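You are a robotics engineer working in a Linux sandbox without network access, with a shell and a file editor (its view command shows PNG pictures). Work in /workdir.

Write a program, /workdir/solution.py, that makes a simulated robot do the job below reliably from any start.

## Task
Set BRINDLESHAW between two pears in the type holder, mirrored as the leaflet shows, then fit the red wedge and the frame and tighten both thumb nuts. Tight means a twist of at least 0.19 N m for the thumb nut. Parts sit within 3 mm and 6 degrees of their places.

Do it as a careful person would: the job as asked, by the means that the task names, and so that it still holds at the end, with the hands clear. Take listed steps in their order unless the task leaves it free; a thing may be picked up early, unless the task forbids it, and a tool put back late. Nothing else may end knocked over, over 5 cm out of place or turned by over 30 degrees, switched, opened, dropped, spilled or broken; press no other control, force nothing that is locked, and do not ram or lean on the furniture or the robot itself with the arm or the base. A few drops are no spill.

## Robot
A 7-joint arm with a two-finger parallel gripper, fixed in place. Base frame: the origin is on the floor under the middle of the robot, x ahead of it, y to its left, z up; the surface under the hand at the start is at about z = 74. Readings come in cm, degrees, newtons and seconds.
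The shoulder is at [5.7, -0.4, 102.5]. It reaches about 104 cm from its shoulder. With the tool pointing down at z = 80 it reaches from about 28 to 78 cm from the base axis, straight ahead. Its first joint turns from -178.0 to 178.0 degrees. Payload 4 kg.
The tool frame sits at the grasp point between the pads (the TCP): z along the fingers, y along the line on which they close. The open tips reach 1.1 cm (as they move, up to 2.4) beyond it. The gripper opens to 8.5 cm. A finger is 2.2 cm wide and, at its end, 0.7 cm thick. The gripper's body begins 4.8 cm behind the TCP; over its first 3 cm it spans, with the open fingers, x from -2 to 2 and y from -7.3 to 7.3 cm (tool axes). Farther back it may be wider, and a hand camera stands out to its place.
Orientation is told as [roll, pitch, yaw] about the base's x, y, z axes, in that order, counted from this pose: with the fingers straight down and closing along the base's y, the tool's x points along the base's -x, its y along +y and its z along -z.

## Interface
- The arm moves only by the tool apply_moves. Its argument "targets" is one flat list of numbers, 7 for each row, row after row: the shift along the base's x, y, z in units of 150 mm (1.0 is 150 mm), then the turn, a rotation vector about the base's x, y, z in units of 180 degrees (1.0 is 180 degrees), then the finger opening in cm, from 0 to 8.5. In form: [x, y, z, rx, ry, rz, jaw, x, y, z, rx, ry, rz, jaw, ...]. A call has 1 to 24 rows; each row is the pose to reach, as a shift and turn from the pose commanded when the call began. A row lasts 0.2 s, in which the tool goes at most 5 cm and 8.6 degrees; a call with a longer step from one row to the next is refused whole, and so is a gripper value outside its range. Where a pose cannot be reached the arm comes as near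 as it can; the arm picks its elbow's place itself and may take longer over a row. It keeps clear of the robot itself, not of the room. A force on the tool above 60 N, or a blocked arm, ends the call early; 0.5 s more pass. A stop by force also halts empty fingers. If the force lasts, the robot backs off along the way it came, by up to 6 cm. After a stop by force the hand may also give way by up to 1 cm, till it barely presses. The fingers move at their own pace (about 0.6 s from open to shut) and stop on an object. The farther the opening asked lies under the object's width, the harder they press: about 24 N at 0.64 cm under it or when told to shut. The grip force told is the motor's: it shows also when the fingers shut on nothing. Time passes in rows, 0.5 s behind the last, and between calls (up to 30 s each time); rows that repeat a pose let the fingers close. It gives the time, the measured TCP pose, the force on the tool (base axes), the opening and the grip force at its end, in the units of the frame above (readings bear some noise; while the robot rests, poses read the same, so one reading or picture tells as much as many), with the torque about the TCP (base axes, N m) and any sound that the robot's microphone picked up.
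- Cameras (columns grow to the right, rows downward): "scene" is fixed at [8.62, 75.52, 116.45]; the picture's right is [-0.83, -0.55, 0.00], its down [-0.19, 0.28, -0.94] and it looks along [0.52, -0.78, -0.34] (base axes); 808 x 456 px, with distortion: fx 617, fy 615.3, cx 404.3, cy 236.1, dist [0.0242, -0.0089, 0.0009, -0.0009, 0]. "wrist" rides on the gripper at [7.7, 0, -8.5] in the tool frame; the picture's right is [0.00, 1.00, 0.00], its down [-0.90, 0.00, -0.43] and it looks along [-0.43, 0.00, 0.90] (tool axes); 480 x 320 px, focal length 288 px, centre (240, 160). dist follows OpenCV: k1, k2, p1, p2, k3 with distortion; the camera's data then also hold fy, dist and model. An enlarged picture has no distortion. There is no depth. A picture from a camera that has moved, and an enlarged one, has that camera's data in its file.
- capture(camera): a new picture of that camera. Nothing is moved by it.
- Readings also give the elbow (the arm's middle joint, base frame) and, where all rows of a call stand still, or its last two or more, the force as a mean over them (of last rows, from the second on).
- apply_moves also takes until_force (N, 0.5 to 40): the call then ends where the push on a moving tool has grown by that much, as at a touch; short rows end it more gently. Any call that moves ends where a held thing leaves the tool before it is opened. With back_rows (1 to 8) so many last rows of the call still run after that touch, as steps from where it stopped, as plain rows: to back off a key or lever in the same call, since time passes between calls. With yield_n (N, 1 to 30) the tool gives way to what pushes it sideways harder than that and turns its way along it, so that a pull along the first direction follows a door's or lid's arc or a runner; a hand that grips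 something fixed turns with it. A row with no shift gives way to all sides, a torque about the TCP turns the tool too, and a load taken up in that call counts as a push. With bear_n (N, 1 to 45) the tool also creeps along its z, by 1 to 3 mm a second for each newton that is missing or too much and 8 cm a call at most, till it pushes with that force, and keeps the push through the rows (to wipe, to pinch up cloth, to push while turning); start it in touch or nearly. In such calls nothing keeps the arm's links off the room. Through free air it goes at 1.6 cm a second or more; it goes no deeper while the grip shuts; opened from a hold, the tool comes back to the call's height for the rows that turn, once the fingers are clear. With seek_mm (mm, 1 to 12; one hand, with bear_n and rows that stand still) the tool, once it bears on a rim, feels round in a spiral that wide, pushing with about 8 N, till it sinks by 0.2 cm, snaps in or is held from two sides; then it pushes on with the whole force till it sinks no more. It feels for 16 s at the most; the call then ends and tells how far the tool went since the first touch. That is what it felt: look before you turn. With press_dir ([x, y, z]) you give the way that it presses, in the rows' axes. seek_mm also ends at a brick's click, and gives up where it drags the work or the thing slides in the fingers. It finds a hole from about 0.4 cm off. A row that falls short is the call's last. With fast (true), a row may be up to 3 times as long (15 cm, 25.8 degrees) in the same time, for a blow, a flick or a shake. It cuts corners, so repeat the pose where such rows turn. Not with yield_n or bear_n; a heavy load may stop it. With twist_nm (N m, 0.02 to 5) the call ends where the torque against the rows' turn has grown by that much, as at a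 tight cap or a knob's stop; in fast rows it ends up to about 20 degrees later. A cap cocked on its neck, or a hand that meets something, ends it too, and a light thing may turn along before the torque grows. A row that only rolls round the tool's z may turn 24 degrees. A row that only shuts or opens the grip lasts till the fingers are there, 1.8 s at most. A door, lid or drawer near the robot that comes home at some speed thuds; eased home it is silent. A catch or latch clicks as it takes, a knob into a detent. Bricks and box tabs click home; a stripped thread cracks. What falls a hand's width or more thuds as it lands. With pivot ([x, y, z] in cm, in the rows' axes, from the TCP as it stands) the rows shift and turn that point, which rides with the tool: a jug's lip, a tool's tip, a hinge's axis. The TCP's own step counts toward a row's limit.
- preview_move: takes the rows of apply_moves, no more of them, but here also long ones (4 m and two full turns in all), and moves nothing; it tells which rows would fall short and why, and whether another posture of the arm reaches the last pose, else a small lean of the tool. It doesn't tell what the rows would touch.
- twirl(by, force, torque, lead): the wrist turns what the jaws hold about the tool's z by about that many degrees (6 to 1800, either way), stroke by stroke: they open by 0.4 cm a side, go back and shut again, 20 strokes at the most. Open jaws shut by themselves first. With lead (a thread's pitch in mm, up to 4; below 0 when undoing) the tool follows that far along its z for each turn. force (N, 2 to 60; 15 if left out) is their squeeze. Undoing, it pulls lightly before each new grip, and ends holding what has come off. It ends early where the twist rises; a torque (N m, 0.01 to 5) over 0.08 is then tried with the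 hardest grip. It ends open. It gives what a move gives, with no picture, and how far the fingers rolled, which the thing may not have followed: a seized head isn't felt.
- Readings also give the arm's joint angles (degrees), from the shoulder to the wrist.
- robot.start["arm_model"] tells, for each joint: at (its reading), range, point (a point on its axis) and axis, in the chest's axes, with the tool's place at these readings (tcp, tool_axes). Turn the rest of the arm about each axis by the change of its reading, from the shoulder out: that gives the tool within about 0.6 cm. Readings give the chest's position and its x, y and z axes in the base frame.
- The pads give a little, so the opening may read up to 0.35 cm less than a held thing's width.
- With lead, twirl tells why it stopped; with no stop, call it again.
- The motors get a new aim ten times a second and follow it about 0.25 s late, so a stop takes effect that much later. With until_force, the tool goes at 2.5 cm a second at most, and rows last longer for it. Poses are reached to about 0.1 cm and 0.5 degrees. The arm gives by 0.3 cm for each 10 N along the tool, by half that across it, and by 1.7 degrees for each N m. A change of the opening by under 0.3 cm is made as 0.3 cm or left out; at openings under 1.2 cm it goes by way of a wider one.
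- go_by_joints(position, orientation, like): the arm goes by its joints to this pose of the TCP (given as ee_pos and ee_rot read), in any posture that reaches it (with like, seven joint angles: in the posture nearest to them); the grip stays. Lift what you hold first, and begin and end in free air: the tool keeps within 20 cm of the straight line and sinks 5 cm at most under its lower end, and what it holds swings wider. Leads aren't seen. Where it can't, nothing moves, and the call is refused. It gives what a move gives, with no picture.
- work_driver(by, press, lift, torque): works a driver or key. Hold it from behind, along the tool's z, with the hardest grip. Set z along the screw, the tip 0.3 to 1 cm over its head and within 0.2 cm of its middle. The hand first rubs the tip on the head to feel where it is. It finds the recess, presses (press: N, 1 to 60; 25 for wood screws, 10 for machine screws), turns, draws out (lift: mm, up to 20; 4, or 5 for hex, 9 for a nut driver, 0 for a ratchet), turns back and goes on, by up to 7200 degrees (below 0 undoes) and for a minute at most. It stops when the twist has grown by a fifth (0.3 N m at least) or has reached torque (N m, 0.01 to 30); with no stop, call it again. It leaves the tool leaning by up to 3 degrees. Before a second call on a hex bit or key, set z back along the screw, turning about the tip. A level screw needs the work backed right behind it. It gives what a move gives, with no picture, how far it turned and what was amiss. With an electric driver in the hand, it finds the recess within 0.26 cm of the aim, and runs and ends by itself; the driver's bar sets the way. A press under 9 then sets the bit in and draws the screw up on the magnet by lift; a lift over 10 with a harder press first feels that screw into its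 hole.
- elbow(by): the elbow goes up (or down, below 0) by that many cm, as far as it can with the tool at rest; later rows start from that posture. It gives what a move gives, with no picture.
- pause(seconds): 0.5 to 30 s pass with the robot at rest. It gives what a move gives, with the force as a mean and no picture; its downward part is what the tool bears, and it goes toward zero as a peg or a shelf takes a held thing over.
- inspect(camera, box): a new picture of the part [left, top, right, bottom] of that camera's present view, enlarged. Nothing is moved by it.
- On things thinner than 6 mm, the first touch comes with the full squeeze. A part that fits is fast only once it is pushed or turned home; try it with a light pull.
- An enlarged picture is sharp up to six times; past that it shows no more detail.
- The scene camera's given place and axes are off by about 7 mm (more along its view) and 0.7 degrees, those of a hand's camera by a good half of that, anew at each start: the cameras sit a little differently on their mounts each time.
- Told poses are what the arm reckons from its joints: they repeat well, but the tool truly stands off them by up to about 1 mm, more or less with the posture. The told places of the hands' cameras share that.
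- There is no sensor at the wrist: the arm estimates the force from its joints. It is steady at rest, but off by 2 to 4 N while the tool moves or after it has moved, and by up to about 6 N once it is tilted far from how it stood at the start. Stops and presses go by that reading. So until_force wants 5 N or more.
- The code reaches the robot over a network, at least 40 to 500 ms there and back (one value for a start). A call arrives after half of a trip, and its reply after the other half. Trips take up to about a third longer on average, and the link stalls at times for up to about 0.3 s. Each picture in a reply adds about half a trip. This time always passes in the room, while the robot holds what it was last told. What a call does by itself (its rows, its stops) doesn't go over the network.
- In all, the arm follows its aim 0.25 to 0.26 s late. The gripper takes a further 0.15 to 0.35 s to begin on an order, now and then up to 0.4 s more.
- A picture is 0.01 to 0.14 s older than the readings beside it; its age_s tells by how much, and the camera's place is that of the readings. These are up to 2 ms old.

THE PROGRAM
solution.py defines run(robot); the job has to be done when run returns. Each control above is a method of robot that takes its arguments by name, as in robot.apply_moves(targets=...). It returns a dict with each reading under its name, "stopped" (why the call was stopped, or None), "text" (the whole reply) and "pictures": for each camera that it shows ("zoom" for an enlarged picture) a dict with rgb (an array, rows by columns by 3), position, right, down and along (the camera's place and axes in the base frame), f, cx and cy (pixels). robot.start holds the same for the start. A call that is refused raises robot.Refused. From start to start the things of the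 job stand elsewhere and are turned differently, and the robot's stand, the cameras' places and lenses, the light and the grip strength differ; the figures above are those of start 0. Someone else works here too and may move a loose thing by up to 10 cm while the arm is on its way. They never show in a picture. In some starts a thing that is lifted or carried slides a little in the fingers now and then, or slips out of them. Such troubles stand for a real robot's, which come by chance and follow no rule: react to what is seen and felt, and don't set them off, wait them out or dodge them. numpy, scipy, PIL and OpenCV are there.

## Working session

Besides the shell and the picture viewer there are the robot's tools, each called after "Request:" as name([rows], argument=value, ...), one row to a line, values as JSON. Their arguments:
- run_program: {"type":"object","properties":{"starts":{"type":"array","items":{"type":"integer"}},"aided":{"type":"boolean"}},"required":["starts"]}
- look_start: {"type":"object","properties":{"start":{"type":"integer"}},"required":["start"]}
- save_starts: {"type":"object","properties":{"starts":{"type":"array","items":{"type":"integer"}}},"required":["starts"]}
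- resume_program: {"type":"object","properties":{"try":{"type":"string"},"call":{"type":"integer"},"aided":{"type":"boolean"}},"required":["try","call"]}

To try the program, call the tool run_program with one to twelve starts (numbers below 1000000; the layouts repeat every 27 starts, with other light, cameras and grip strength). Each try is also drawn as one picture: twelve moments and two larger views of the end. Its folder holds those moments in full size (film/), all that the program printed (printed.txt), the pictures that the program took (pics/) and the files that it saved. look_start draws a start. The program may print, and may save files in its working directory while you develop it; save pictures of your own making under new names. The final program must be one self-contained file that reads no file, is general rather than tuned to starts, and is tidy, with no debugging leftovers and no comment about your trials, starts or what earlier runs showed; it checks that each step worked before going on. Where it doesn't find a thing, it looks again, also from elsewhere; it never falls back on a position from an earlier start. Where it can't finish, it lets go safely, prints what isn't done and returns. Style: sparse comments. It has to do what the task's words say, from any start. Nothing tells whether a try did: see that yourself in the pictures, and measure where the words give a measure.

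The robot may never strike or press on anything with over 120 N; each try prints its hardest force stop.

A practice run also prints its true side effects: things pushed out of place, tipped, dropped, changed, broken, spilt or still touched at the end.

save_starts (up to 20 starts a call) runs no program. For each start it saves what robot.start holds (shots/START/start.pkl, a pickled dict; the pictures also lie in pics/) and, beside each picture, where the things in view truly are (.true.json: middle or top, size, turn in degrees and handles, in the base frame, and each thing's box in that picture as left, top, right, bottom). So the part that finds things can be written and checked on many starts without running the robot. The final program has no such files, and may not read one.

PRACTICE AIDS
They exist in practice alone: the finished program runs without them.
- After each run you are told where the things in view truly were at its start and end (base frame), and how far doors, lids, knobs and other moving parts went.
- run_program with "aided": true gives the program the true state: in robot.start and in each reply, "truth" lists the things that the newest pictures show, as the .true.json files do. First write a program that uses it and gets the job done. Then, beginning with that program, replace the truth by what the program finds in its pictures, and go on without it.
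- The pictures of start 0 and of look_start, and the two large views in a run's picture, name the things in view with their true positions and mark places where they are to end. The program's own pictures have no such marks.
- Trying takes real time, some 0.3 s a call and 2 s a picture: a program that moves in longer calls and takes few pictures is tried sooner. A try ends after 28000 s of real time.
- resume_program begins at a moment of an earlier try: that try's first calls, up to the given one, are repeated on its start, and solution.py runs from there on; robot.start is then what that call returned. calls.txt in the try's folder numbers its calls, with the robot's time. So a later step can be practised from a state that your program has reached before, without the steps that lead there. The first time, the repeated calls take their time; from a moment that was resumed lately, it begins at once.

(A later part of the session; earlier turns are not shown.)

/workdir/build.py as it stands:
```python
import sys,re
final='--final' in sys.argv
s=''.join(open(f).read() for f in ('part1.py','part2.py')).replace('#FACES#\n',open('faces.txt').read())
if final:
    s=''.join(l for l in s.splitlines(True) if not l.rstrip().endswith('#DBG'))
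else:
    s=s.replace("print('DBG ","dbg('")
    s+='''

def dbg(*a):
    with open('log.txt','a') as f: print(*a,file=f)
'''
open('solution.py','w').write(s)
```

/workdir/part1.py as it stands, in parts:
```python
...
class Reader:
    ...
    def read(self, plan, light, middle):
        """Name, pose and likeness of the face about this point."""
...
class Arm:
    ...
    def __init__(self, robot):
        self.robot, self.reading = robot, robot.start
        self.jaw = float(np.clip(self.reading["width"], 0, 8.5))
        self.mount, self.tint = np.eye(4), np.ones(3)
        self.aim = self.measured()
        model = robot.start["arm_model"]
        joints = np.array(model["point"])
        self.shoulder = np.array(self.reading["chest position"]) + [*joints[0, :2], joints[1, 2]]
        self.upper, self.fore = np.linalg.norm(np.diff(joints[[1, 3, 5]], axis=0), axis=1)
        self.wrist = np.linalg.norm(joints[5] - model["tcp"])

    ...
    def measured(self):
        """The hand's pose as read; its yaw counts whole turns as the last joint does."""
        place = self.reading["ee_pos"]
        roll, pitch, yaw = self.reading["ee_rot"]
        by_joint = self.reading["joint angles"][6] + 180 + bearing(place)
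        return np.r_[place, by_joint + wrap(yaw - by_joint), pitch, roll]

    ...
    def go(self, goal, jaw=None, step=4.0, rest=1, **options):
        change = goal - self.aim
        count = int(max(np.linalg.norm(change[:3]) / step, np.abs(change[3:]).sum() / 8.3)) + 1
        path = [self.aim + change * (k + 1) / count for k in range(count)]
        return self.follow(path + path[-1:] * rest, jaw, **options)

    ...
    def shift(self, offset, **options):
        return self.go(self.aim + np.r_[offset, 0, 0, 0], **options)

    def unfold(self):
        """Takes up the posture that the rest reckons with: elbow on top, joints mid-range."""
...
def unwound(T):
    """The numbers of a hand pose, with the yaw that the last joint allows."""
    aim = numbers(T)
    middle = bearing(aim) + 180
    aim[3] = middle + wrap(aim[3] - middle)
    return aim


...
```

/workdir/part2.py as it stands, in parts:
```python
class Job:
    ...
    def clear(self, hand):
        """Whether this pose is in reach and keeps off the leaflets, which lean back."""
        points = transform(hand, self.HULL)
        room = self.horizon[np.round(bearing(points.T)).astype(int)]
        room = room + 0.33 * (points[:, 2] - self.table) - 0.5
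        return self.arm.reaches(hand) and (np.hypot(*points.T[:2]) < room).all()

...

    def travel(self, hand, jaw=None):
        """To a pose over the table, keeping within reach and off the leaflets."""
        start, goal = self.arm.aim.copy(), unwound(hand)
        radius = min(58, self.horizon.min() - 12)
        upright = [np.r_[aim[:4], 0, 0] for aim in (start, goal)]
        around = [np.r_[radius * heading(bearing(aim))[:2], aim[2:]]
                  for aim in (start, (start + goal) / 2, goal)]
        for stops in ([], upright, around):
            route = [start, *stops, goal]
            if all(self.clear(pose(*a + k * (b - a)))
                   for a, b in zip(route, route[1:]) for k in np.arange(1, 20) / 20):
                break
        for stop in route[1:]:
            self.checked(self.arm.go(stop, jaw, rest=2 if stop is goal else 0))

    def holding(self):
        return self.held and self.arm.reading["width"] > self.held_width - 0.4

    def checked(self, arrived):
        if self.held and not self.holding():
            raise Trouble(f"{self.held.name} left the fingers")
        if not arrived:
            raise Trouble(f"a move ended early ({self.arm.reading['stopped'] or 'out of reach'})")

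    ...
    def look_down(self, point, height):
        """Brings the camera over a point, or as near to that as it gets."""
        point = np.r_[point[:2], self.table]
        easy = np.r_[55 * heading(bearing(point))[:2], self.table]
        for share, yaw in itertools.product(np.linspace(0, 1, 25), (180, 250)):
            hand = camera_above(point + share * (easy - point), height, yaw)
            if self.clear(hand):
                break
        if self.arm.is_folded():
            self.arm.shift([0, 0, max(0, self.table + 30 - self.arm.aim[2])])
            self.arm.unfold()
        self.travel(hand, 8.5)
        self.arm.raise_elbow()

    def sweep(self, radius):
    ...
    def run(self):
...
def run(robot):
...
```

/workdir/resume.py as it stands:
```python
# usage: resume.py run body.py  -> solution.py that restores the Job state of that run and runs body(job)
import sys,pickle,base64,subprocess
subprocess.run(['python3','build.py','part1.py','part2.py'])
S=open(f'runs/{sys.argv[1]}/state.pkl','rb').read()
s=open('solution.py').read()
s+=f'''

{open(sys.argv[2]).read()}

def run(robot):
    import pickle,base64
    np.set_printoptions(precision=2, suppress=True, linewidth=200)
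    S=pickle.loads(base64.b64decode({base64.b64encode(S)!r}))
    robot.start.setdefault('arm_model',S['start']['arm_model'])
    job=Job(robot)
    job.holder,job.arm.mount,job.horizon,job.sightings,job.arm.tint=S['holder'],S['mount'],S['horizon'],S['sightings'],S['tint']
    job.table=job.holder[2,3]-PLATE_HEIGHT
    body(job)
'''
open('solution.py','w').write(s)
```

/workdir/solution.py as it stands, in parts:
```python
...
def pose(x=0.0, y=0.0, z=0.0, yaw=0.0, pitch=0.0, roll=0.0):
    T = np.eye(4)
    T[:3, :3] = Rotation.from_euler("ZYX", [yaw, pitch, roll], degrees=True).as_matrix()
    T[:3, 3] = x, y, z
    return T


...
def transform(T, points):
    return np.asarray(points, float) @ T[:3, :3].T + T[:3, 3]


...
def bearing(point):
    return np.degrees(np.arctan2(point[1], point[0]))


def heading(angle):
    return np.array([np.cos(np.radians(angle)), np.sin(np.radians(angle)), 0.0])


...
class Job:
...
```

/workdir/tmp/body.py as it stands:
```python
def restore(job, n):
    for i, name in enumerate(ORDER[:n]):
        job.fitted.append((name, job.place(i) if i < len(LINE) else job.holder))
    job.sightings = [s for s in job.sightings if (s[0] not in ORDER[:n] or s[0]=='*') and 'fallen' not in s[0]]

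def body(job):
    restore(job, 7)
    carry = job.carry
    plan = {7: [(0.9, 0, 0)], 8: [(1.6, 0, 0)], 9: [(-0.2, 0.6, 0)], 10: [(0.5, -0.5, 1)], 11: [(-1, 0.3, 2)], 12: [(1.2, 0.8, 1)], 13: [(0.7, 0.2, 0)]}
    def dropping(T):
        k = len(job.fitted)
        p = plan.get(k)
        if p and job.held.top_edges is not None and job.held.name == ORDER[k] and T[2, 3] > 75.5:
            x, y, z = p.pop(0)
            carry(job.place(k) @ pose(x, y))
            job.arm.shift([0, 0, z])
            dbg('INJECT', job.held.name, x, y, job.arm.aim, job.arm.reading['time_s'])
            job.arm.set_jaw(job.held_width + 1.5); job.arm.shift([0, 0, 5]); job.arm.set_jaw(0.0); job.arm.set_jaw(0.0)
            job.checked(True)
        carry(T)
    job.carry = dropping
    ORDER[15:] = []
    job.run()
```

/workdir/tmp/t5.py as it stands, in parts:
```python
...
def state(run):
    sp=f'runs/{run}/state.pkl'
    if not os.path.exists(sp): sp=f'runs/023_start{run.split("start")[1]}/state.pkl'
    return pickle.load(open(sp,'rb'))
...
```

View /workdir/runs/037_start20/film.png

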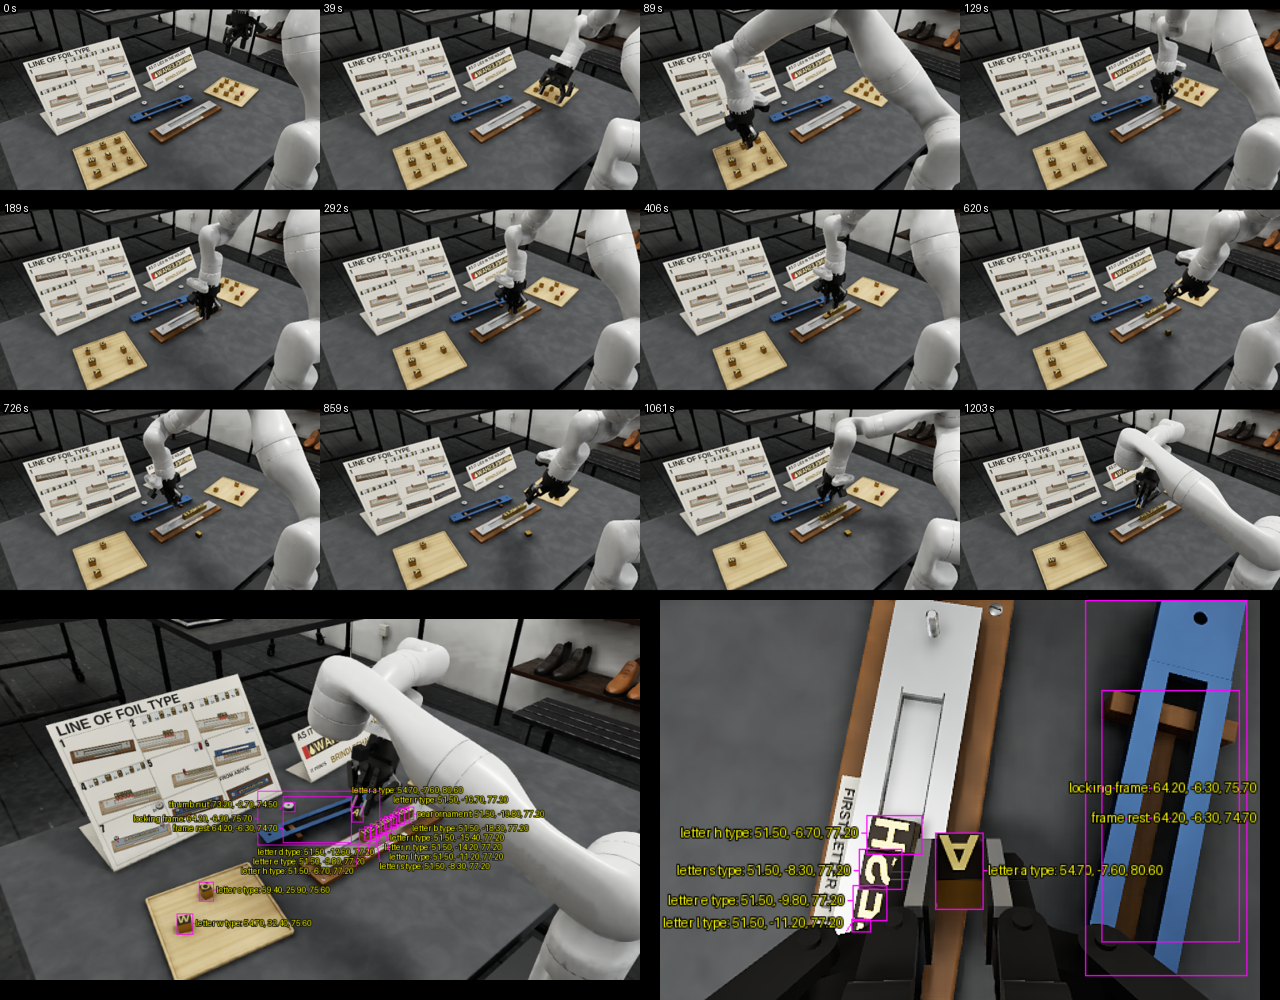

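```bash
cd /workdir && python3 build.py && cat > tmp/t6.py <<'E'
import sys,time,os,types; sys.path.insert(0,'tmp')
from off import *
import solution; solution.dbg=lambda *a:None
def mkjob(run):
    S=pickle.load(open(f'runs/{run}/state.pkl','rb'))
    job=Job(types.SimpleNamespace(start=S['start']))
    job.holder,job.horizon=S['holder'],S['horizon']; job.table=job.holder[2,3]-2.6
    return job
def margins(a,T):
    wrist = transform(T, [0, 0, a.wrist]) - a.shoulder
    d = np.linalg.norm(wrist); out = wrist / d
    across = heading(bearing(wrist) - 90)
    along = (a.fore ** 2 - a.upper ** 2 + d ** 2) / (2 * d * a.fore)
    f = along * out - np.sqrt(max(0,1 - along ** 2)) * np.cross(across, out)
    return round(d), round(f @ T[:3, 2],2), round(np.cross(f, T[:3, 2]) @ across,2), round(np.degrees(np.arccos(-f@T[:3,2])))
if __name__=='__main__':
  job=mkjob('036_start20'); print(job.arm.wrist,job.arm.upper,job.arm.fore,job.arm.shoulder)
  for x in (0,7,-7,13,-13):
    spot=transform(job.holder,[x,-11.5,-2.6])
    for yaw in (270,90,240,120,180):
        print(x,yaw,[margins(job.arm,pose(*spot[:2],81.3,bearing(spot)+yaw,p)) for p in (0,25,50,70)])
E
python3 tmp/t6.py; grep -h "gripped.* -20\. " runs/0[23]*/log.txt | cut -c1-90
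```

```text
30.950016155084636 42.07952827682364 31.442859284740635 [  6.    -0.02 102.5 ]
0 270 [(37, np.float64(-0.87), np.float64(0.49), 30), (39, np.float64(-0.73), np.float64(0.56), 43), (43, np.float64(-0.43), np.float64(0.65), 65), (48, np.float64(-0.14), np.float64(0.69), 82)]
0 90 [(37, np.float64(-0.87), np.float64(0.49), 30), (38, np.float64(-0.75), np.float64(0.52), 41), (42, np.float64(-0.47), np.float64(0.6), 62), (46, np.float64(-0.19), np.float64(0.65), 79)]
0 240 [(37, np.float64(-0.87), np.float64(0.49), 30), (32, np.float64(-0.87), np.float64(0.26), 30), (32, np.float64(-0.63), np.float64(0.23), 51), (35, np.float64(-0.37), np.float64(0.32), 68)]
0 120 [(37, np.float64(-0.87), np.float64(0.49), 30), (31, np.float64(-0.89), np.float64(0.21), 28), (30, np.float64(-0.64), np.float64(0.14), 50), (33, np.float64(-0.39), np.float64(0.24), 67)]
0 180 [(37, np.float64(-0.87), np.float64(0.49), 30), (23, np.float64(-0.95), np.float64(-0.3), 17), (12, np.float64(0.44), np.float64(-0.89), 116), (12, np.float64(0.98), np.float64(0.04), 168)]
7 270 [(39, np.float64(-0.85), np.float64(0.53), 32), (41, np.float64(-0.7), np.float64(0.6), 46), (46, np.float64(-0.39), np.float64(0.67), 67), (50, np.float64(-0.1), np.float64(0.68), 84)]
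7 90 [(39, np.float64(-0.85), np.float64(0.53), 32), (40, np.float64(-0.74), np.float64(0.54), 42), (43, np.float64(-0.45), np.float64(0.59), 63), (48, np.float64(-0.17), np.float64(0.62), 80)]
7 240 [(39, np.float64(-0.85), np.float64(0.53), 32), (35, np.float64(-0.85), np.float64(0.31), 31), (35, np.float64(-0.61), np.float64(0.25), 52), (38, np.float64(-0.35), np.float64(0.31), 70)]
7 120 [(39, np.float64(-0.85), np.float64(0.53), 32), (33, np.float64(-0.88), np.float64(0.23), 28), (32, np.float64(-0.64), np.float64(0.11), 50), (34, np.float64(-0.37), np.float64(0.19), 68)]
7 180 [(39, np.float64(-0.85), np.float64(0.53), 32), (26, np.float64(-0.97), np.float64(-0.23), 14), (14, np.float64(0.07), np.float64(-0.99), 94), (14, np.float64(0.92), np.float64(-0.32), 156)]
-7 270 [(35, np.float64(-0.88), np.float64(0.47), 28), (37, np.float64(-0.75), np.float64(0.53), 41), (42, np.float64(-0.46), np.float64(0.63), 63), (46, np.float64(-0.18), np.float64(0.68), 80)]
-7 90 [(35, np.float64(-0.88), np.float64(0.47), 28), (37, np.float64(-0.76), np.float64(0.52), 41), (41, np.float64(-0.47), np.float64(0.62), 62), (46, np.float64(-0.19), np.float64(0.67), 79)]
-7 240 [(35, np.float64(-0.88), np.float64(0.47), 28), (31, np.float64(-0.88), np.float64(0.23), 28), (31, np.float64(-0.64), np.float64(0.2), 51), (34, np.float64(-0.39), np.float64(0.31), 67)]
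-7 120 [(35, np.float64(-0.88), np.float64(0.47), 28), (30, np.float64(-0.88), np.float64(0.21), 28), (30, np.float64(-0.64), np.float64(0.17), 50), (33, np.float64(-0.4), np.float64(0.29), 67)]
-7 180 [(35, np.float64(-0.88), np.float64(0.47), 28), (22, np.float64(-0.94), np.float64(-0.33), 19), (10, np.float64(0.86), np.float64(-0.56), 150), (12, np.float64(0.96), np.float64(0.27), 163)]
13 270 [(42, np.float64(-0.82), np.float64(0.58), 35), (44, np.float64(-0.66), np.float64(0.64), 48), (49, np.float64(-0.35), np.float64(0.68), 70), (53, np.float64(-0.05), np.float64(0.67), 87)]
13 90 [(42, np.float64(-0.82), np.float64(0.58), 35), (43, np.float64(-0.71), np.float64(0.57), 44), (46, np.float64(-0.43), np.float64(0.59), 65), (50, np.float64(-0.15), np.float64(0.59), 82)]
13 240 [(42, np.float64(-0.82), np.float64(0.58), 35), (38, np.float64(-0.84), np.float64(0.35), 33), (37, np.float64(-0.6), np.float64(0.26), 53), (40, np.float64(-0.32), np.float64(0.29), 71)]
13 120 [(42, np.float64(-0.82), np.float64(0.58), 35), (36, np.float64(-0.88), np.float64(0.26), 29), (34, np.float64(-0.63), np.float64(0.1), 51), (36, np.float64(-0.35), np.float64(0.14), 69)]
13 180 [(42, np.float64(-0.82), np.float64(0.58), 35), (29, np.float64(-0.98), np.float64(-0.17), 10), (17, np.float64(-0.18), np.float64(-0.98), 80), (16, np.float64(0.76), np.float64(-0.61), 140)]
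-13 270 [(35, np.float64(-0.88), np.float64(0.47), 28), (37, np.float64(-0.76), np.float64(0.52), 41), (41, np.float64(-0.47), np.float64(0.62), 62), (46, np.float64(-0.19), np.float64(0.67), 79)]
-13 90 [(35, np.float64(-0.88), np.float64(0.47), 28), (37, np.float64(-0.75), np.float64(0.53), 41), (42, np.float64(-0.46), np.float64(0.63), 63), (46, np.float64(-0.18), np.float64(0.68), 80)]
-13 240 [(35, np.float64(-0.88), np.float64(0.47), 28), (30, np.float64(-0.88), np.float64(0.21), 28), (30, np.float64(-0.64), np.float64(0.17), 50), (33, np.float64(-0.4), np.float64(0.29), 67)]
-13 120 [(35, np.float64(-0.88), np.float64(0.47), 28), (31, np.float64(-0.88), np.float64(0.23), 29), (31, np.float64(-0.64), np.float64(0.2), 51), (34, np.float64(-0.39), np.float64(0.31), 67)]
-13 180 [(35, np.float64(-0.88), np.float64(0.47), 28), (22, np.float64(-0.94), np.float64(-0.33), 19), (10, np.float64(0.86), np.float64(-0.56), 150), (12, np.float64(0.96), np.float64(0.27), 163)]
gripped * 2.0 23.0 [ 46.06  -0.1   76.7  180.   -20.     0.  ] [-0.3, 0.9, 0.4] 168.5
gripped B 2.0 22.4 [ 46.08  -0.06  76.7  180.   -20.     0.  ] [-0.6, 0.7, 1.2] 337.3
gripped I 0.88 22.4 [ 45.85  -0.83  76.71 135.   -20.     0.  ] [-1.4, 0.7, -0.1] 554.6
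gripped I 0.88 22.8 [ 45.81  -0.81  76.71 135.   -20.     0.  ] [-1.4, 0.6, -0.2] 618.6
gripped N 1.52 17.9 [ 45.73  -0.88  76.71 135.   -20.     0.  ] [-0.3, 0.7, 0.6] 793.9
gripped E 1.44 20.1 [ 42.56 -17.87  76.74 251.57 -20.     0.  ] [0.2, -0.9, 1.6] 355.0
gripped E 2.01 26.3 [ 49.74 -11.1   76.71  79.99 -20.     0.  ] [-1.8, -1.7, 2.1] 505.6
gripped * 2.01 26.5 [ 50.86  -5.79  76.71 307.41 -20.     0.  ] [1.2, 0.2, 0.2] 851.8
gripped wedge 1.07 23.5 [ 47.53  -5.23  76.75 173.66 -20.     0.  ] [-2.1, 0.1, 0.5] 769.3
gripped wedge 1.07 30.0 [ 44.86   1.09  76.75 270.   -20.     0.  ] [0.2, -0.1, 0.3] 833.6
gripped wedge 1.13 20.9 [ 45.02   1.11  76.75 270.   -20.     0.  ] [-2.4, -1.7, 0.8] 1008
gripped wedge 2.0 38.7 [ 46.34   0.5   76.74 277.13 -20.     0.  ] [0.2, -0.2, 1.4] 1150.9
gripped wedge 1.07 27.3 [ 48.38   5.11  76.75 151.39 -20.     0.  ] [-0.4, 0.1, 0.5] 1300.
gripped wedge 2.0 39.0 [ 46.08  -0.08  76.74 180.   -20.     0.  ] [-0.8, -1.3, 1.4] 1495.
gripped wedge 2.0 38.6 [ 45.57   4.55  76.74 120.96 -20.     0.  ] [-0.6, -0.4, 2.8] 1638.
gripped nut 2.61 38.0 [ 45.01   1.65  76.71 270.   -20.     0.  ] [-2.1, -1.8, 0.0] 951.9
gripped D 2.0 35.8 [ 40.1   -0.82  76.67  90.   -20.     0.  ] [1.4, -2.1, 1.0] 351.7
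gripped N 1.52 26.5 [ 42.23 -18.01  76.75 157.38 -20.     0.  ] [-1.1, -0.6, -1.0] 372.8
gripped N 2.48 40.3 [ 40.28 -17.99  76.75 111.04 -20.     0.  ] [-2.2, -1.0, -1.0] 434.0
gripped E 2.0 35.8 [ 38.83  -9.72  76.72 -14.04 -20.     0.  ] [-0.8, -1.3, 1.2] 484.0
gripped H 1.51 34.6 [ 40.58  -6.49  76.73   0.   -20.     0.  ] [-1.3, -0.3, 0.9] 740.7
gripped H 2.0 39.5 [ 39.65 -11.04  76.72  75.96 -20.     0.  ] [-1.7, -0.6, 4.5] 838.6
gripped H 2.0 34.9 [ 39.58 -11.13  76.72  75.96 -20.     0.  ] [-3.9, -0.3, 1.9] 897.4
gripped A 2.0 45.2 [ 38.94  -9.74  76.72 -14.04 -20.     0.  ] [-1.0, -0.3, 2.8] 1079.5
gripped A 1.67 35.2 [ 39.3    0.38  76.73 315.   -20.     0.  ] [0.2, 0.8, 2.1] 1181.9
```

```bash
cd /workdir && python3 - <<'E'
s=open('part2.py').read()
old=s[s.index("    def travel(self, hand, jaw=None):"):s.index("    def holding(self):")]
new='''    def strays(self, route):
        return sum(not self.clear(pose(*a + k * (b - a)))
                   for a, b in zip(route, route[1:]) for k in np.arange(1, 20) / 20)

    def travel(self, hand, jaw=None):
        """To a pose over the table, keeping within reach and off the leaflets."""
        if self.arm.is_folded():
            self.arm.shift([0, 0, max(0, self.table + 30 - self.arm.aim[2])])
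            self.arm.unfold()
        start, goal = self.arm.aim.copy(), unwound(hand)
        radius = min(58, self.horizon.min() - 12)
        upright = [np.r_[aim[:4], 0, 0] for aim in (start, goal)]
        around = [np.r_[radius * heading(bearing(aim))[:2], aim[2:]]
                  for aim in (start, (start + goal) / 2, goal)]
        route = min(([start, *stops, goal] for stops in ([], upright, around)), key=self.strays)
        for stop in route[1:]:
            self.checked(self.arm.go(stop, jaw, rest=2 if stop is goal else 0))

'''
s=s.replace(old,new)
s=s.replace('''                break
        if self.arm.is_folded():
            self.arm.shift([0, 0, max(0, self.table + 30 - self.arm.aim[2])])
            self.arm.unfold()
        self.travel(hand, 8.5)
''','''                break
        self.travel(hand, 8.5)
''')
open('part2.py','w').write(s)
s=open('part1.py').read()
s=s.replace('''        self.aim = self.measured()

    def is_folded''','''        self.aim = self.measured()
        print('DBG unfolded', self.reading['joint angles'], self.reading['time_s'])  #DBG

    def is_folded''')
open('part1.py','w').write(s)
s=open('tmp/body.py').read()
s=s.replace("    job.run()","    try: job.run()\n    except Stuck as e: print('STUCK', e)")
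open('tmp/body.py','w').write(s)
E
python3 resume.py 036_start20 tmp/body.py
```

```text
(no output)
```

Request:
resume_program(try="036_start20", call=217)

```text
start 20: the program ran to its end; ended at 519 s after 138 calls; force stops 0; side effects: type e is still touched; picture: runs/038_start20/film.png
truly, at the start (base frame, cm): pear ornament middle [53.8, 26.8, 75.6], turned 94.0 degrees; letter b type middle [58.5, 20.3, 75.6], turned 2.0 degrees; letter r type middle [53.5, -38.3, 75.6], turned -82.0 degrees; letter i type middle [48.2, 27.7, 75.6], turned -103.0 degrees; letter n type middle [61.2, -48.4, 75.6], turned 115.0 degrees; letter d type middle [47.3, 22.1, 75.6], turned -102.0 degrees; letter l type middle [54.5, -43.9, 75.6], turned -178.0 degrees; letter e type middle [60.1, -42.8, 75.6], turned -74.0 degrees; letter s type middle [52.9, 21.2, 75.6], turned -90.0 degrees; letter h type middle [60.3, 31.5, 75.6], turned -110.0 degrees; letter a type middle [49.1, 33.3, 75.6], turned 174.0 degrees; letter w type middle [54.7, 32.4, 75.6], turned -112.0 degrees; pear ornament middle [55.6, -49.5, 75.6], turned -75.0 degrees; locking wedge middle [48.9, -44.9, 75.4], turned 10.0 degrees; locking frame middle [64.2, -6.3, 75.7], turned -96.0 degrees; thumb nut middle [73.2, -2.7, 74.5], turned -85.0 degrees
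truly, at the end (base frame, cm): pear ornament middle [51.5, -19.8, 77.2], turned -90.0 degrees; letter b type middle [51.5, -18.3, 77.2], turned -90.0 degrees; letter r type middle [51.5, -16.7, 77.2], turned -90.0 degrees; letter i type middle [51.5, -15.4, 77.2], turned -90.0 degrees; letter n type middle [51.5, -14.2, 77.2], turned -90.0 degrees; letter d type middle [51.5, -12.7, 77.2], turned -90.0 degrees; letter l type middle [51.5, -11.2, 77.2], turned -90.0 degrees; letter e type middle [38.3, -8.8, 100.8], turned -123.0 degrees; letter s type middle [52.9, 21.2, 75.6], turned -90.0 degrees; letter h type middle [60.3, 31.5, 75.6], turned -110.0 degrees; letter a type middle [49.1, 33.3, 75.6], turned 174.0 degrees; letter w type middle [54.7, 32.4, 75.6], turned -112.0 degrees; pear ornament middle [55.6, -49.5, 75.6], turned -75.0 degrees; locking wedge middle [48.9, -44.9, 75.4], turned 10.0 degrees; locking frame middle [64.2, -6.3, 75.7], turned -96.0 degrees; thumb nut middle [73.2, -2.7, 74.5], turned -85.0 degrees
Trying again: E left the fingers
Trying again: a move ended early (out of reach)
Trying again: a move ended early (out of reach)
Trying again: a move ended early (out of reach)
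Trying again: a move ended early (out of reach)
Trying again: a move ended early (out of reach)
Trying again: a move ended early (out of reach)
Trying again: a move ended early (out of reach)
Trying again: a move ended early (out of reach)
Trying again: a move ended early (out of reach)
Trying again: a move ended early (out of reach)
Trying again: a move ended early (out of reach)
STUCK E failed twelve times
```

```bash
cd /workdir && cat runs/038_start20/log.txt | cut -c1-230 | tail -32; tail -25 runs/038_start20/calls.txt | tr '\n' ';'
```

```text
unfolded [-131.0, 13.3, -122.7, 117.5, -163.4, -50.4, -12.8] 479.6
TROUBLE a move ended early (out of reach) 489.8 [ 39.26 -11.68  82.94 238.4    0.     0.  ] [-58.1, 95.6, -118.5, 120.3, -100.1, -117.4, 175.2]
elbow [-58.0, 83.0, -124.2, 113.4, -112.0, -117.6, 175.4] [0. 0. 0. 0. 0. 0.]
unfolded [-58.0, 83.0, -124.2, 113.4, -112.0, -117.6, 175.4] 492.1
TROUBLE a move ended early (out of reach) 493.0 [ 39.16 -11.37  92.07 238.5    1.5    0.3 ] [-58.8, 83.8, -124.9, 114.3, -111.7, -116.8, 175.6]
elbow [-58.8, 81.4, -126.0, 112.5, -113.8, -117.2, 175.9] [ 0.    0.01 -0.03  0.    0.    0.  ]
unfolded [-58.8, 81.4, -126.0, 112.5, -113.8, -117.2, 175.9] 494.9
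TROUBLE a move ended early (out of reach) 495.8 [ 38.96 -11.15  93.64 238.5    3.     0.5 ] [-59.0, 82.9, -127.6, 113.5, -113.4, -117.4, 175.3]
elbow [-58.9, 79.9, -128.6, 111.4, -115.7, -117.6, 175.0] [-0.02 -0.01 -0.01 -0.1   0.    0.1 ]
unfolded [-58.9, 79.9, -128.6, 111.4, -115.7, -117.6, 175.0] 497.8
TROUBLE a move ended early (out of reach) 498.7 [ 38.83 -10.82  95.26 238.5    6.     1.  ] [-59.7, 82.8, -131.2, 113.2, -114.7, -117.5, 175.0]
elbow [-59.6, 80.3, -132.0, 111.3, -116.6, -117.7, 175.2] [-0.01 -0.01 -0.04  0.    0.   -0.1 ]
unfolded [-59.6, 80.3, -132.0, 111.3, -116.6, -117.7, 175.2] 500.6
TROUBLE a move ended early (out of reach) 501.5 [ 38.66 -10.52  96.36 239.     9.     1.  ] [-60.4, 83.3, -134.3, 112.9, -115.8, -117.5, 175.4]
elbow [-60.4, 80.8, -135.0, 111.1, -117.5, -117.5, 175.1] [-0.02 -0.01  0.01  0.    0.    0.1 ]
unfolded [-60.4, 80.8, -135.0, 111.1, -117.5, -117.5, 175.1] 503.4
TROUBLE a move ended early (out of reach) 504.3 [ 38.53 -10.24  97.36 238.9   12.1    0.9 ] [-60.9, 84.1, -137.3, 112.7, -116.7, -117.5, 175.2]
elbow [-60.8, 81.2, -138.2, 110.4, -118.6, -117.7, 175.3] [ 0.    0.   -0.02  0.    0.    0.  ]
unfolded [-60.8, 81.2, -138.2, 110.4, -118.6, -117.7, 175.3] 506.2
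TROUBLE a move ended early (out of reach) 507.1 [ 38.44  -9.94  98.54 239.6   15.     1.6 ] [-61.4, 84.5, -140.4, 112.6, -117.5, -117.3, 175.4]
elbow [-61.4, 80.8, -141.3, 109.5, -119.8, -117.5, 175.2] [ 0.    0.   -0.01  0.    0.    0.  ]
unfolded [-61.4, 80.8, -141.3, 109.5, -119.8, -117.5, 175.2] 509.2
TROUBLE a move ended early (out of reach) 510.1 [ 38.22  -9.71 100.06 239.6   18.1    1.5 ] [-61.8, 84.7, -143.6, 111.7, -118.7, -117.4, 175.2]
elbow [-61.6, 80.7, -144.5, 108.1, -121.0, -117.7, 175.3] [-0.01  0.   -0.05  0.1   0.1   0.  ]
unfolded [-61.6, 80.7, -144.5, 108.1, -121.0, -117.7, 175.3] 512.0
TROUBLE a move ended early (out of reach) 512.9 [ 38.1   -9.42 101.75 239.9   21.     1.2 ] [-61.9, 84.5, -146.4, 110.1, -120.1, -117.5, 175.4]
elbow [-61.9, 81.4, -146.9, 107.5, -121.6, -117.6, 175.0] [-0.04  0.16 -0.   -0.5  -0.1   0.1 ]
unfolded [-61.9, 81.4, -146.9, 107.5, -121.6, -117.6, 175.0] 515.2
TROUBLE a move ended early (out of reach) 516.0 [ 38.06  -9.26 103.96 239.4   20.9    1.3 ] [-61.9, 81.4, -146.9, 107.5, -121.6, -117.6, 175.0]
elbow [-61.9, 81.4, -146.9, 107.5, -121.6, -117.6, 175.0] [ 0.  0. -0.  0.  0.  0.]
unfolded [-61.9, 81.4, -146.9, 107.5, -121.6, -117.6, 175.0] 518.1
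TROUBLE a move ended early (out of reach) 519.0 [ 38.05  -9.25 102.98 240.    22.8    1.6 ] [-61.9, 84.1, -148.4, 109.4, -120.7, -117.4, 175.1]
320 495.8 s apply_moves;321 496.7 s apply_moves;322 497.8 s elbow;323 498.7 s apply_moves;324 499.5 s apply_moves;325 500.6 s elbow;326 501.5 s apply_moves;327 502.3 s apply_moves;328 503.4 s elbow;329 504.3 s apply_moves;330 505.1 s apply_moves;331 506.2 s elbow;332 507.1 s apply_moves;333 508.1 s apply_moves;334 509.2 s elbow;335 510.1 s apply_moves;336 510.9 s apply_moves;337 512.0 s elbow;338 512.9 s apply_moves;339 514.1 s apply_moves;340 515.2 s elbow;341 516.0 s apply_moves;342 517.1 s apply_moves;343 518.1 s elbow;344 519.0 s apply_moves;
```

View /workdir/runs/038_start20/film.png

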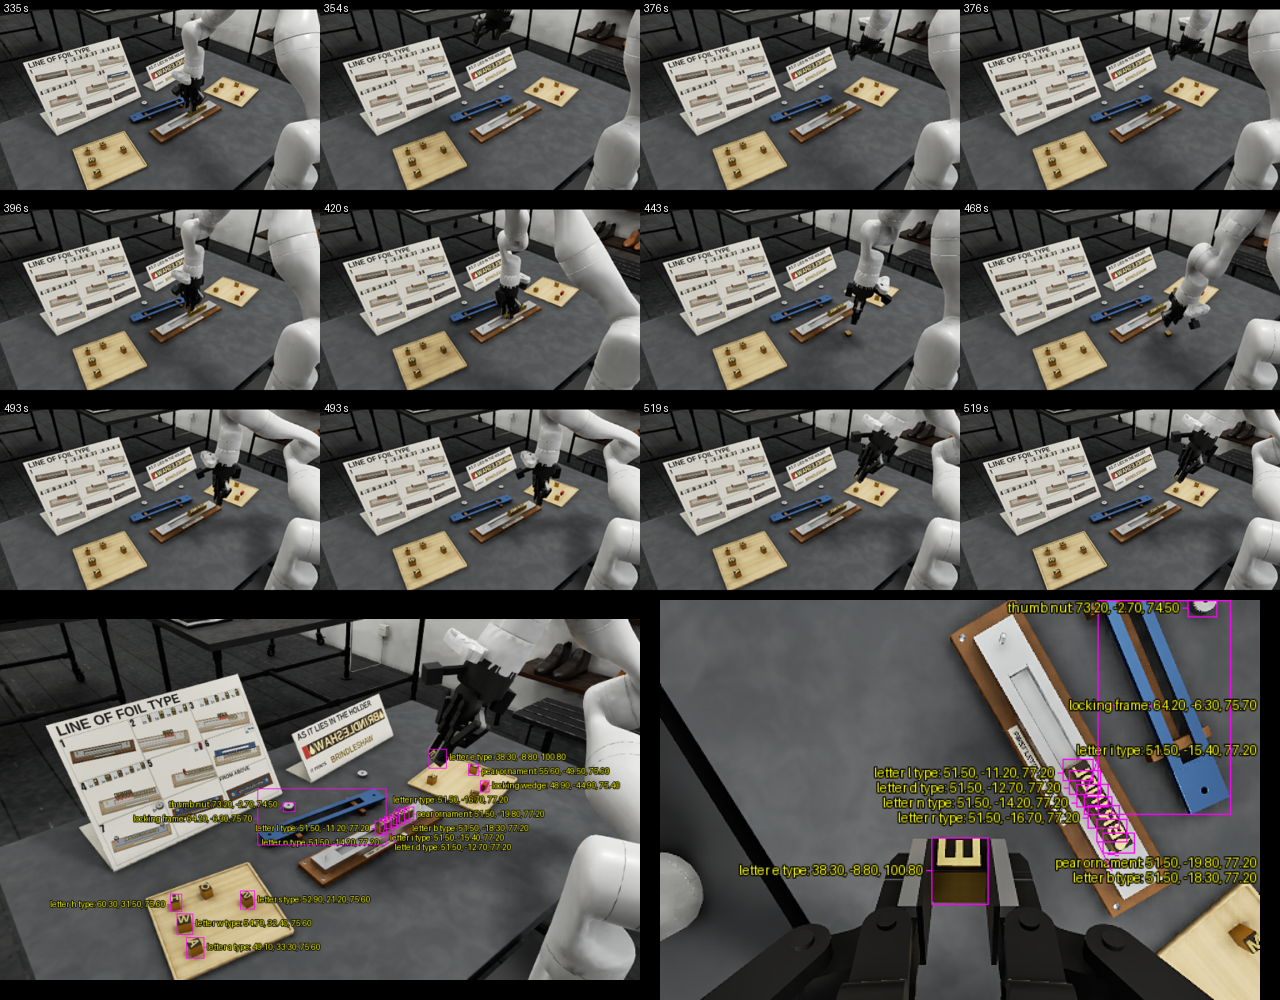

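```bash
cd /workdir && cat runs/038_start20/log.txt | cut -c1-200 | sed -n 8,34p; awk '$2>440 && $2<494' runs/038_start20/calls.txt | tr '\n' ';'; echo; grep -h "^elbow" runs/037_start20/log.txt | cut -c1-70 | head -30; grep -c go_by runs/0[23]*/calls.txt | grep -v ":1$"
```

```text
crowding [0.1 0.1 0.1 0.1 0.1 0.1 0.1 0.1]
examine E [ 60.07 -42.86  74.27 -73.51  -0.     0.  ] 0.99
crowding [0.1 0.1 0.1 0.1 0.1 0.1 0.1 0.1]
gripped E 2.0 45.2 [ 59.94 -42.42  77.52 286.49   0.     0.  ] [-0.3, 1.5, 2.3] 390.7
INJECT E 0.9 0 [ 51.41 -10.26  82.62 270.04   0.     0.  ] 396.3
TROUBLE E left the fingers 403.5 [ 51.41 -10.26  87.62 270.04   0.     0.  ] [-17.7, 32.0, -7.3, 97.1, 5.0, 51.1, 98.3]
set L [ 0.01  0.02  0.   -0.1  -0.    0.  ] 1.0
elbow [3.8, 10.0, 20.0, 124.8, -13.8, 20.7, 15.6] [-0.    0.02 -0.01 -0.01  0.1   0.2 ]
not seen from above E [ 51.41 -10.26  73.96   0.    -0.     0.  ]
elbow [3.8, 10.0, 20.0, 124.8, -13.8, 20.7, 15.6] [ 0.01  0.02 -0.   -0.01  0.1   0.2 ]
fallen [51.42 -9.24 73.96 90.   -0.    0.  ] 2.45 2.1700000000000004
crowding [1.1 1.1 1.1 1.1 1.3 1.1]
fetch fallen 2.0 43.5 [51.46 -9.26 79.19 90.2   0.1   0.2 ]
 bring 1.0 True [ 0.04 -0.    0.97 -0.31 -0.    0.  ] [-1.8, -2.2, 4.0]
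 bring -0.8 False [ 0.01 -0.01  0.65 -0.31 -0.    0.  ] [0.8, -2.2, 3.7]
elbow [-0.4, -5.2, 17.7, 140.5, -1.8, 19.1, 6.0] [-0.07  0.03 -0.02  0.09 -0.1  -0.3 ]
fallen [ 39.77  -9.98  73.96 165.96  -0.     0.  ] 2.49778133392334 2.158231773376465
resting [(90, [1, 0, 0]), (64, [1, 0, 0]), (-5, [0, 1, 0]), (-9, [0, 1, 0]), (-16, [0, -1, 0]), (-16, [-1, 0, 0]), (-18, [-1, 0, 0]), (-21, [0, -1, 0])]
gripped E 2.0 35.7 [ 38.83  -9.75  76.72 -14.04 -20.     0.  ] [-1.9, -3.8, 2.9] 473.0
elbow [-131.0, 13.3, -122.7, 117.5, -163.4, -50.4, -12.8] [-0.04  0.04 -0.    0.14 -0.2   0.  ]
unfolded [-131.0, 13.3, -122.7, 117.5, -163.4, -50.4, -12.8] 479.6
TROUBLE a move ended early (out of reach) 489.8 [ 39.26 -11.68  82.94 238.4    0.     0.  ] [-58.1, 95.6, -118.5, 120.3, -100.1, -117.4, 175.2]
elbow [-58.0, 83.0, -124.2, 113.4, -112.0, -117.6, 175.4] [0. 0. 0. 0. 0. 0.]
unfolded [-58.0, 83.0, -124.2, 113.4, -112.0, -117.6, 175.4] 492.1
TROUBLE a move ended early (out of reach) 493.0 [ 39.16 -11.37  92.07 238.5    1.5    0.3 ] [-58.8, 83.8, -124.9, 114.3, -111.7, -116.8, 175.6]
elbow [-58.8, 81.4, -126.0, 112.5, -113.8, -117.2, 175.9] [ 0.    0.01 -0.03  0.    0.    0.  ]
unfolded [-58.8, 81.4, -126.0, 112.5, -113.8, -117.2, 175.9] 494.9
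293 442.9 s apply_moves;294 445.3 s apply_moves;295 445.5 s inspect;296 446.8 s apply_moves;297 449.6 s apply_moves;298 451.1 s apply_moves;299 451.2 s inspect;300 454.6 s apply_moves;301 454.8 s inspect;302 458.1 s apply_moves;303 458.2 s inspect;304 464.2 s apply_moves;305 468.1 s apply_moves;306 469.1 s apply_moves;307 471.0 s apply_moves;308 473.0 s apply_moves;309 474.7 s apply_moves;310 477.7 s apply_moves;311 479.6 s elbow;312 481.6 s apply_moves;313 486.2 s apply_moves;314 489.8 s apply_moves;315 491.1 s apply_moves;316 492.1 s elbow;317 493.0 s apply_moves;318 493.9 s apply_moves;
elbow [-48.4, 14.1, 16.5, 85.9, -9.8, 55.9, 13.4] [ 0.01 -0.   -0.    
elbow [4.8, 11.2, -14.0, 89.7, 5.7, 54.2, -6.5] [-0.01 -0.03  0.05 -0.
elbow [18.8, 12.9, -21.4, 88.2, 10.0, 54.9, -11.8] [-0.02 -0.04  0.05 
elbow [33.3, 15.5, -28.0, 85.8, 14.6, 56.1, -16.4] [ 0.02  0.    0.01 
elbow [-29.9, 35.9, 15.9, 82.7, -18.9, 38.1, 17.6] [ 0.02  0.03  0.07 
elbow [4.1, 10.3, 20.5, 124.3, -14.3, 21.4, 16.4] [ 0.09  0.03 -0.03  
elbow [3.9, 10.2, 20.4, 124.4, -14.5, 21.4, 16.6] [ 0.03 -0.03 -0.02  
elbow [1.2, -5.2, 18.3, 140.6, 1.2, 18.8, 2.4] [ 0.07 -0.02 -0.02 -0.0
elbow [-58.0, -4.6, -35.8, 139.3, -17.9, 19.7, 23.2] [0.02 0.1  0.02 0
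elbow [-58.0, -4.6, -35.8, 139.3, -17.9, 19.7, 23.2] [0.02 0.1  0.02 0
elbow [-3.7, 39.8, -13.4, 99.2, -26.0, 42.2, 104.6] [-0.06 -0.05 -0.06
elbow [16.0, 10.4, 33.6, 125.6, -22.7, 21.3, 24.7] [-0.01 -0.07 -0.03 
elbow [-42.8, 36.7, -13.5, 106.0, -27.2, 41.5, 112.1] [-0.02 -0.05 -0.
elbow [41.2, 28.6, 15.4, 95.9, -12.3, 31.2, 7.5] [ 0.07 -0.04 -0.04  0
elbow [10.4, 10.1, 21.9, 124.8, -15.3, 21.0, 16.7] [ 0.08 -0.   -0.07 
elbow [10.4, 10.1, 21.9, 124.8, -15.3, 21.0, 16.7] [ 0.08 -0.   -0.06 
elbow [15.5, 1.5, 24.8, 114.3, -2.8, 39.0, 4.2] [ 0.03 -0.01 -0.04  0.
elbow [13.5, -4.3, 24.1, 139.8, 2.7, 18.5, -0.2] [ 0.02 -0.02 -0.03  0
elbow [13.5, -4.3, 24.1, 139.8, 2.7, 18.5, -0.2] [ 0.02 -0.02 -0.04  0
elbow [13.5, -4.3, 24.1, 139.8, 2.7, 18.5, -0.2] [ 0.02  0.02 -0.04  0
elbow [-38.1, -4.1, -15.9, 139.7, -12.1, 19.3, 17.1] [-0.04 -0.03 -0.0
elbow [-38.2, -4.1, -15.9, 139.7, -12.1, 19.3, 17.1] [-0.04 -0.03 -0.0
elbow [-37.5, -4.3, -17.1, 139.8, -11.4, 19.2, 15.7] [ 0.    0.01 -0.0
elbow [-48.6, -4.0, -27.0, 139.1, -14.9, 20.1, 19.9] [ 0.01 -0.03 -0.0
elbow [-48.6, -4.0, -27.0, 139.1, -14.9, 20.1, 19.9] [ 0.01 -0.03 -0.0
elbow [-75.7, -5.8, -50.6, 138.9, -25.3, 21.3, 31.7] [-0.07  0.02  0.0
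elbow [-59.4, -1.7, -52.1, 137.0, -9.6, 18.8, 12.2] [ 0.01  0.02 -0.06
elbow [-59.4, -1.7, -52.1, 137.0, -9.6, 18.8, 12.2] [ 0.01  0.01 -0.06
elbow [-49.6, -7.8, -41.9, 140.7, -22.3, 21.0, 25.4] [-0.   -0.03  0.0
elbow [-49.6, -7.8, -41.9, 140.7, -22.3, 21.0, 25.4] [-0.01 -0.03  0.0
runs/024_start13/calls.txt:5
runs/036_start15/calls.txt:3
runs/036_start23/calls.txt:2
runs/036_start26/calls.txt:2
runs/037_start20/calls.txt:3
```

```bash
cd /workdir && cat > tmp/body2.py <<'E'
def fk(model, q, chest):
    T = np.eye(4); T[:3,:3] = np.array(model['tcp_axes' if 'tcp_axes' in model else 'tool_axes']).T; T[:3,3] = model['tcp']
    for p, ax, a0, a in reversed(list(zip(model['point'], model['axis'], model['at'], q))):
        R = np.eye(4); R[:3,:3] = Rotation.from_rotvec(np.radians(a-a0)*np.array(ax)).as_matrix(); R[:3,3] = p - R[:3,:3]@p
        T = R @ T
    T[:3,3] += chest
    return T
def body(job):
    a = job.arm
    model = a.robot.start['arm_model']
    dbg(model)
    q = np.array(a.reading['joint angles']); dbg(q, a.aim, fk(model, q, a.reading['chest position']).round(2))
    for pos, yaw, like in (([45,0,106],180,[0,12,0,90,0,78,0]), ([45,0,125],180,[0,12,0,90,0,78,0]), ([55,0,115],180,[0,12,0,90,0,78,0]), ([40,-25,120],150,[-30,12,0,90,0,78,0]), ([30,-40,120],130,[-50,12,0,90,0,78,0]),([40,25,120],210,[30,12,0,90,0,78,0]), ([45,0,106],180,None)):
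        try:
            kw = dict(like=like) if like else {}
            r = a.robot.go_by_joints(position=pos, orientation=[0,0,yaw], **kw); dbg('OK', pos, like, r['joint angles'], r['text'][-200:]); break
        except a.robot.Refused as e: dbg('refused', pos, e)
E
cp runs/036_start20/state.pkl /tmp/s.pkl; python3 resume.py 036_start20 tmp/body2.py
```

```text
(no output)
```

Request:
resume_program(try="038_start20", call=310)

```text
start 20: the program ran to its end; ended at 487 s after 7 calls; force stops 0; side effects: type e is still touched; picture: runs/039_start20/film.png
truly, at the start (base frame, cm): pear ornament middle [53.8, 26.8, 75.6], turned 94.0 degrees; letter b type middle [58.5, 20.3, 75.6], turned 2.0 degrees; letter r type middle [53.5, -38.3, 75.6], turned -82.0 degrees; letter i type middle [48.2, 27.7, 75.6], turned -103.0 degrees; letter n type middle [61.2, -48.4, 75.6], turned 115.0 degrees; letter d type middle [47.3, 22.1, 75.6], turned -102.0 degrees; letter l type middle [54.5, -43.9, 75.6], turned -178.0 degrees; letter e type middle [60.1, -42.8, 75.6], turned -74.0 degrees; letter s type middle [52.9, 21.2, 75.6], turned -90.0 degrees; letter h type middle [60.3, 31.5, 75.6], turned -110.0 degrees; letter a type middle [49.1, 33.3, 75.6], turned 174.0 degrees; letter w type middle [54.7, 32.4, 75.6], turned -112.0 degrees; pear ornament middle [55.6, -49.5, 75.6], turned -75.0 degrees; locking wedge middle [48.9, -44.9, 75.4], turned 10.0 degrees; locking frame middle [64.2, -6.3, 75.7], turned -96.0 degrees; thumb nut middle [73.2, -2.7, 74.5], turned -85.0 degrees
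truly, at the end (base frame, cm): pear ornament middle [51.5, -19.8, 77.2], turned -90.0 degrees; letter b type middle [51.5, -18.3, 77.2], turned -90.0 degrees; letter r type middle [51.5, -16.7, 77.2], turned -90.0 degrees; letter i type middle [51.5, -15.4, 77.2], turned -90.0 degrees; letter n type middle [51.5, -14.2, 77.2], turned -90.0 degrees; letter d type middle [51.5, -12.6, 77.2], turned -90.0 degrees; letter l type middle [51.5, -11.2, 77.2], turned -90.0 degrees; letter e type middle [44.9, 0.0, 104.0], turned 180.0 degrees; letter s type middle [52.9, 21.2, 75.6], turned -90.0 degrees; letter h type middle [60.3, 31.5, 75.6], turned -110.0 degrees; letter a type middle [49.1, 33.3, 75.6], turned 174.0 degrees; letter w type middle [54.7, 32.4, 75.6], turned -112.0 degrees; pear ornament middle [55.6, -49.5, 75.6], turned -75.0 degrees; locking wedge middle [48.9, -44.9, 75.4], turned 10.0 degrees; locking frame middle [64.2, -6.3, 75.7], turned -96.0 degrees; thumb nut middle [73.2, -2.7, 74.5], turned -85.0 degrees
```

```bash
cd /workdir && cat runs/039_start20/log.txt | cut -c1-900
```

```text
{'at': [-16.94, 27.11, 29.48, 75.34, -13.08, 80.92, -134.26], 'range': [[-175.0, 175.0], [-126.0, 126.0], [-175.0, 175.0], [2.0, 145.0], [-175.0, 175.0], [-117.0, 117.0], [-175.0, 175.0]], 'point': [[6.0, 0.0, -12.84], [5.84, -0.51, 0.0], [14.83, -3.92, 18.73], [24.43, -6.26, 37.31], [39.21, -20.56, 33.86], [46.52, -28.04, 32.18], [46.51, -28.03, 15.44]], 'axis': [[0.0, 0.0, 1.0], [0.2914, 0.9566, 0.0], [-0.4359, 0.1328, -0.8901], [0.6727, 0.7051, -0.2243], [-0.6887, 0.7075, 0.1585], [0.7165, 0.6976, -0.0009], [0.0012, 0.0001, 1.0]], 'slides': [False, False, False, False, False, False, False], 'tcp': [46.49, -28.03, 1.23], 'tool_axes': [[-1.0, 0.0005, 0.0012],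 [0.0005, 1.0, -0.0001], [-0.0012, -0.0001, -1.0]]}
[-108.7   24.2 -115.3  117.4 -145.8  -57.5  -33.5] [ 38.78  -9.7  103.96 -13.8  -20.1   -0.2 ] [[ -0.91   0.24   0.33  38.8 ]
 [  0.22   0.97  -0.09  -9.69]
 [ -0.34  -0.    -0.94 103.99]
 [  0.     0.     0.     1.  ]]
refused [45, 0, 106] it found no way there; nothing moved
refused [45, 0, 125] it found no way there; nothing moved
refused [55, 0, 115] it found no way there; nothing moved
refused [40, -25, 120] it found no way there; nothing moved
refused [30, -40, 120] it found no way there; nothing moved
refused [40, 25, 120] it found no way there; nothing moved
OK [45, 0, 106] None [-43.6, 57.6, -114.1, 89.5, -124.8, -110.6, 120.4]  34.6
joint angles: [-43.6, 57.6, -114.1, 89.5, -124.8, -110.6, 120.4]
elbow: [30.5, -25.29, 125.5]
chest position: [-0.0, -0.02, 102.5]
chest axes: [[1.0, 0.0, 0.0], [0.0, 1.0, 0.0], [0.0, 0.0, 1.0]]
```

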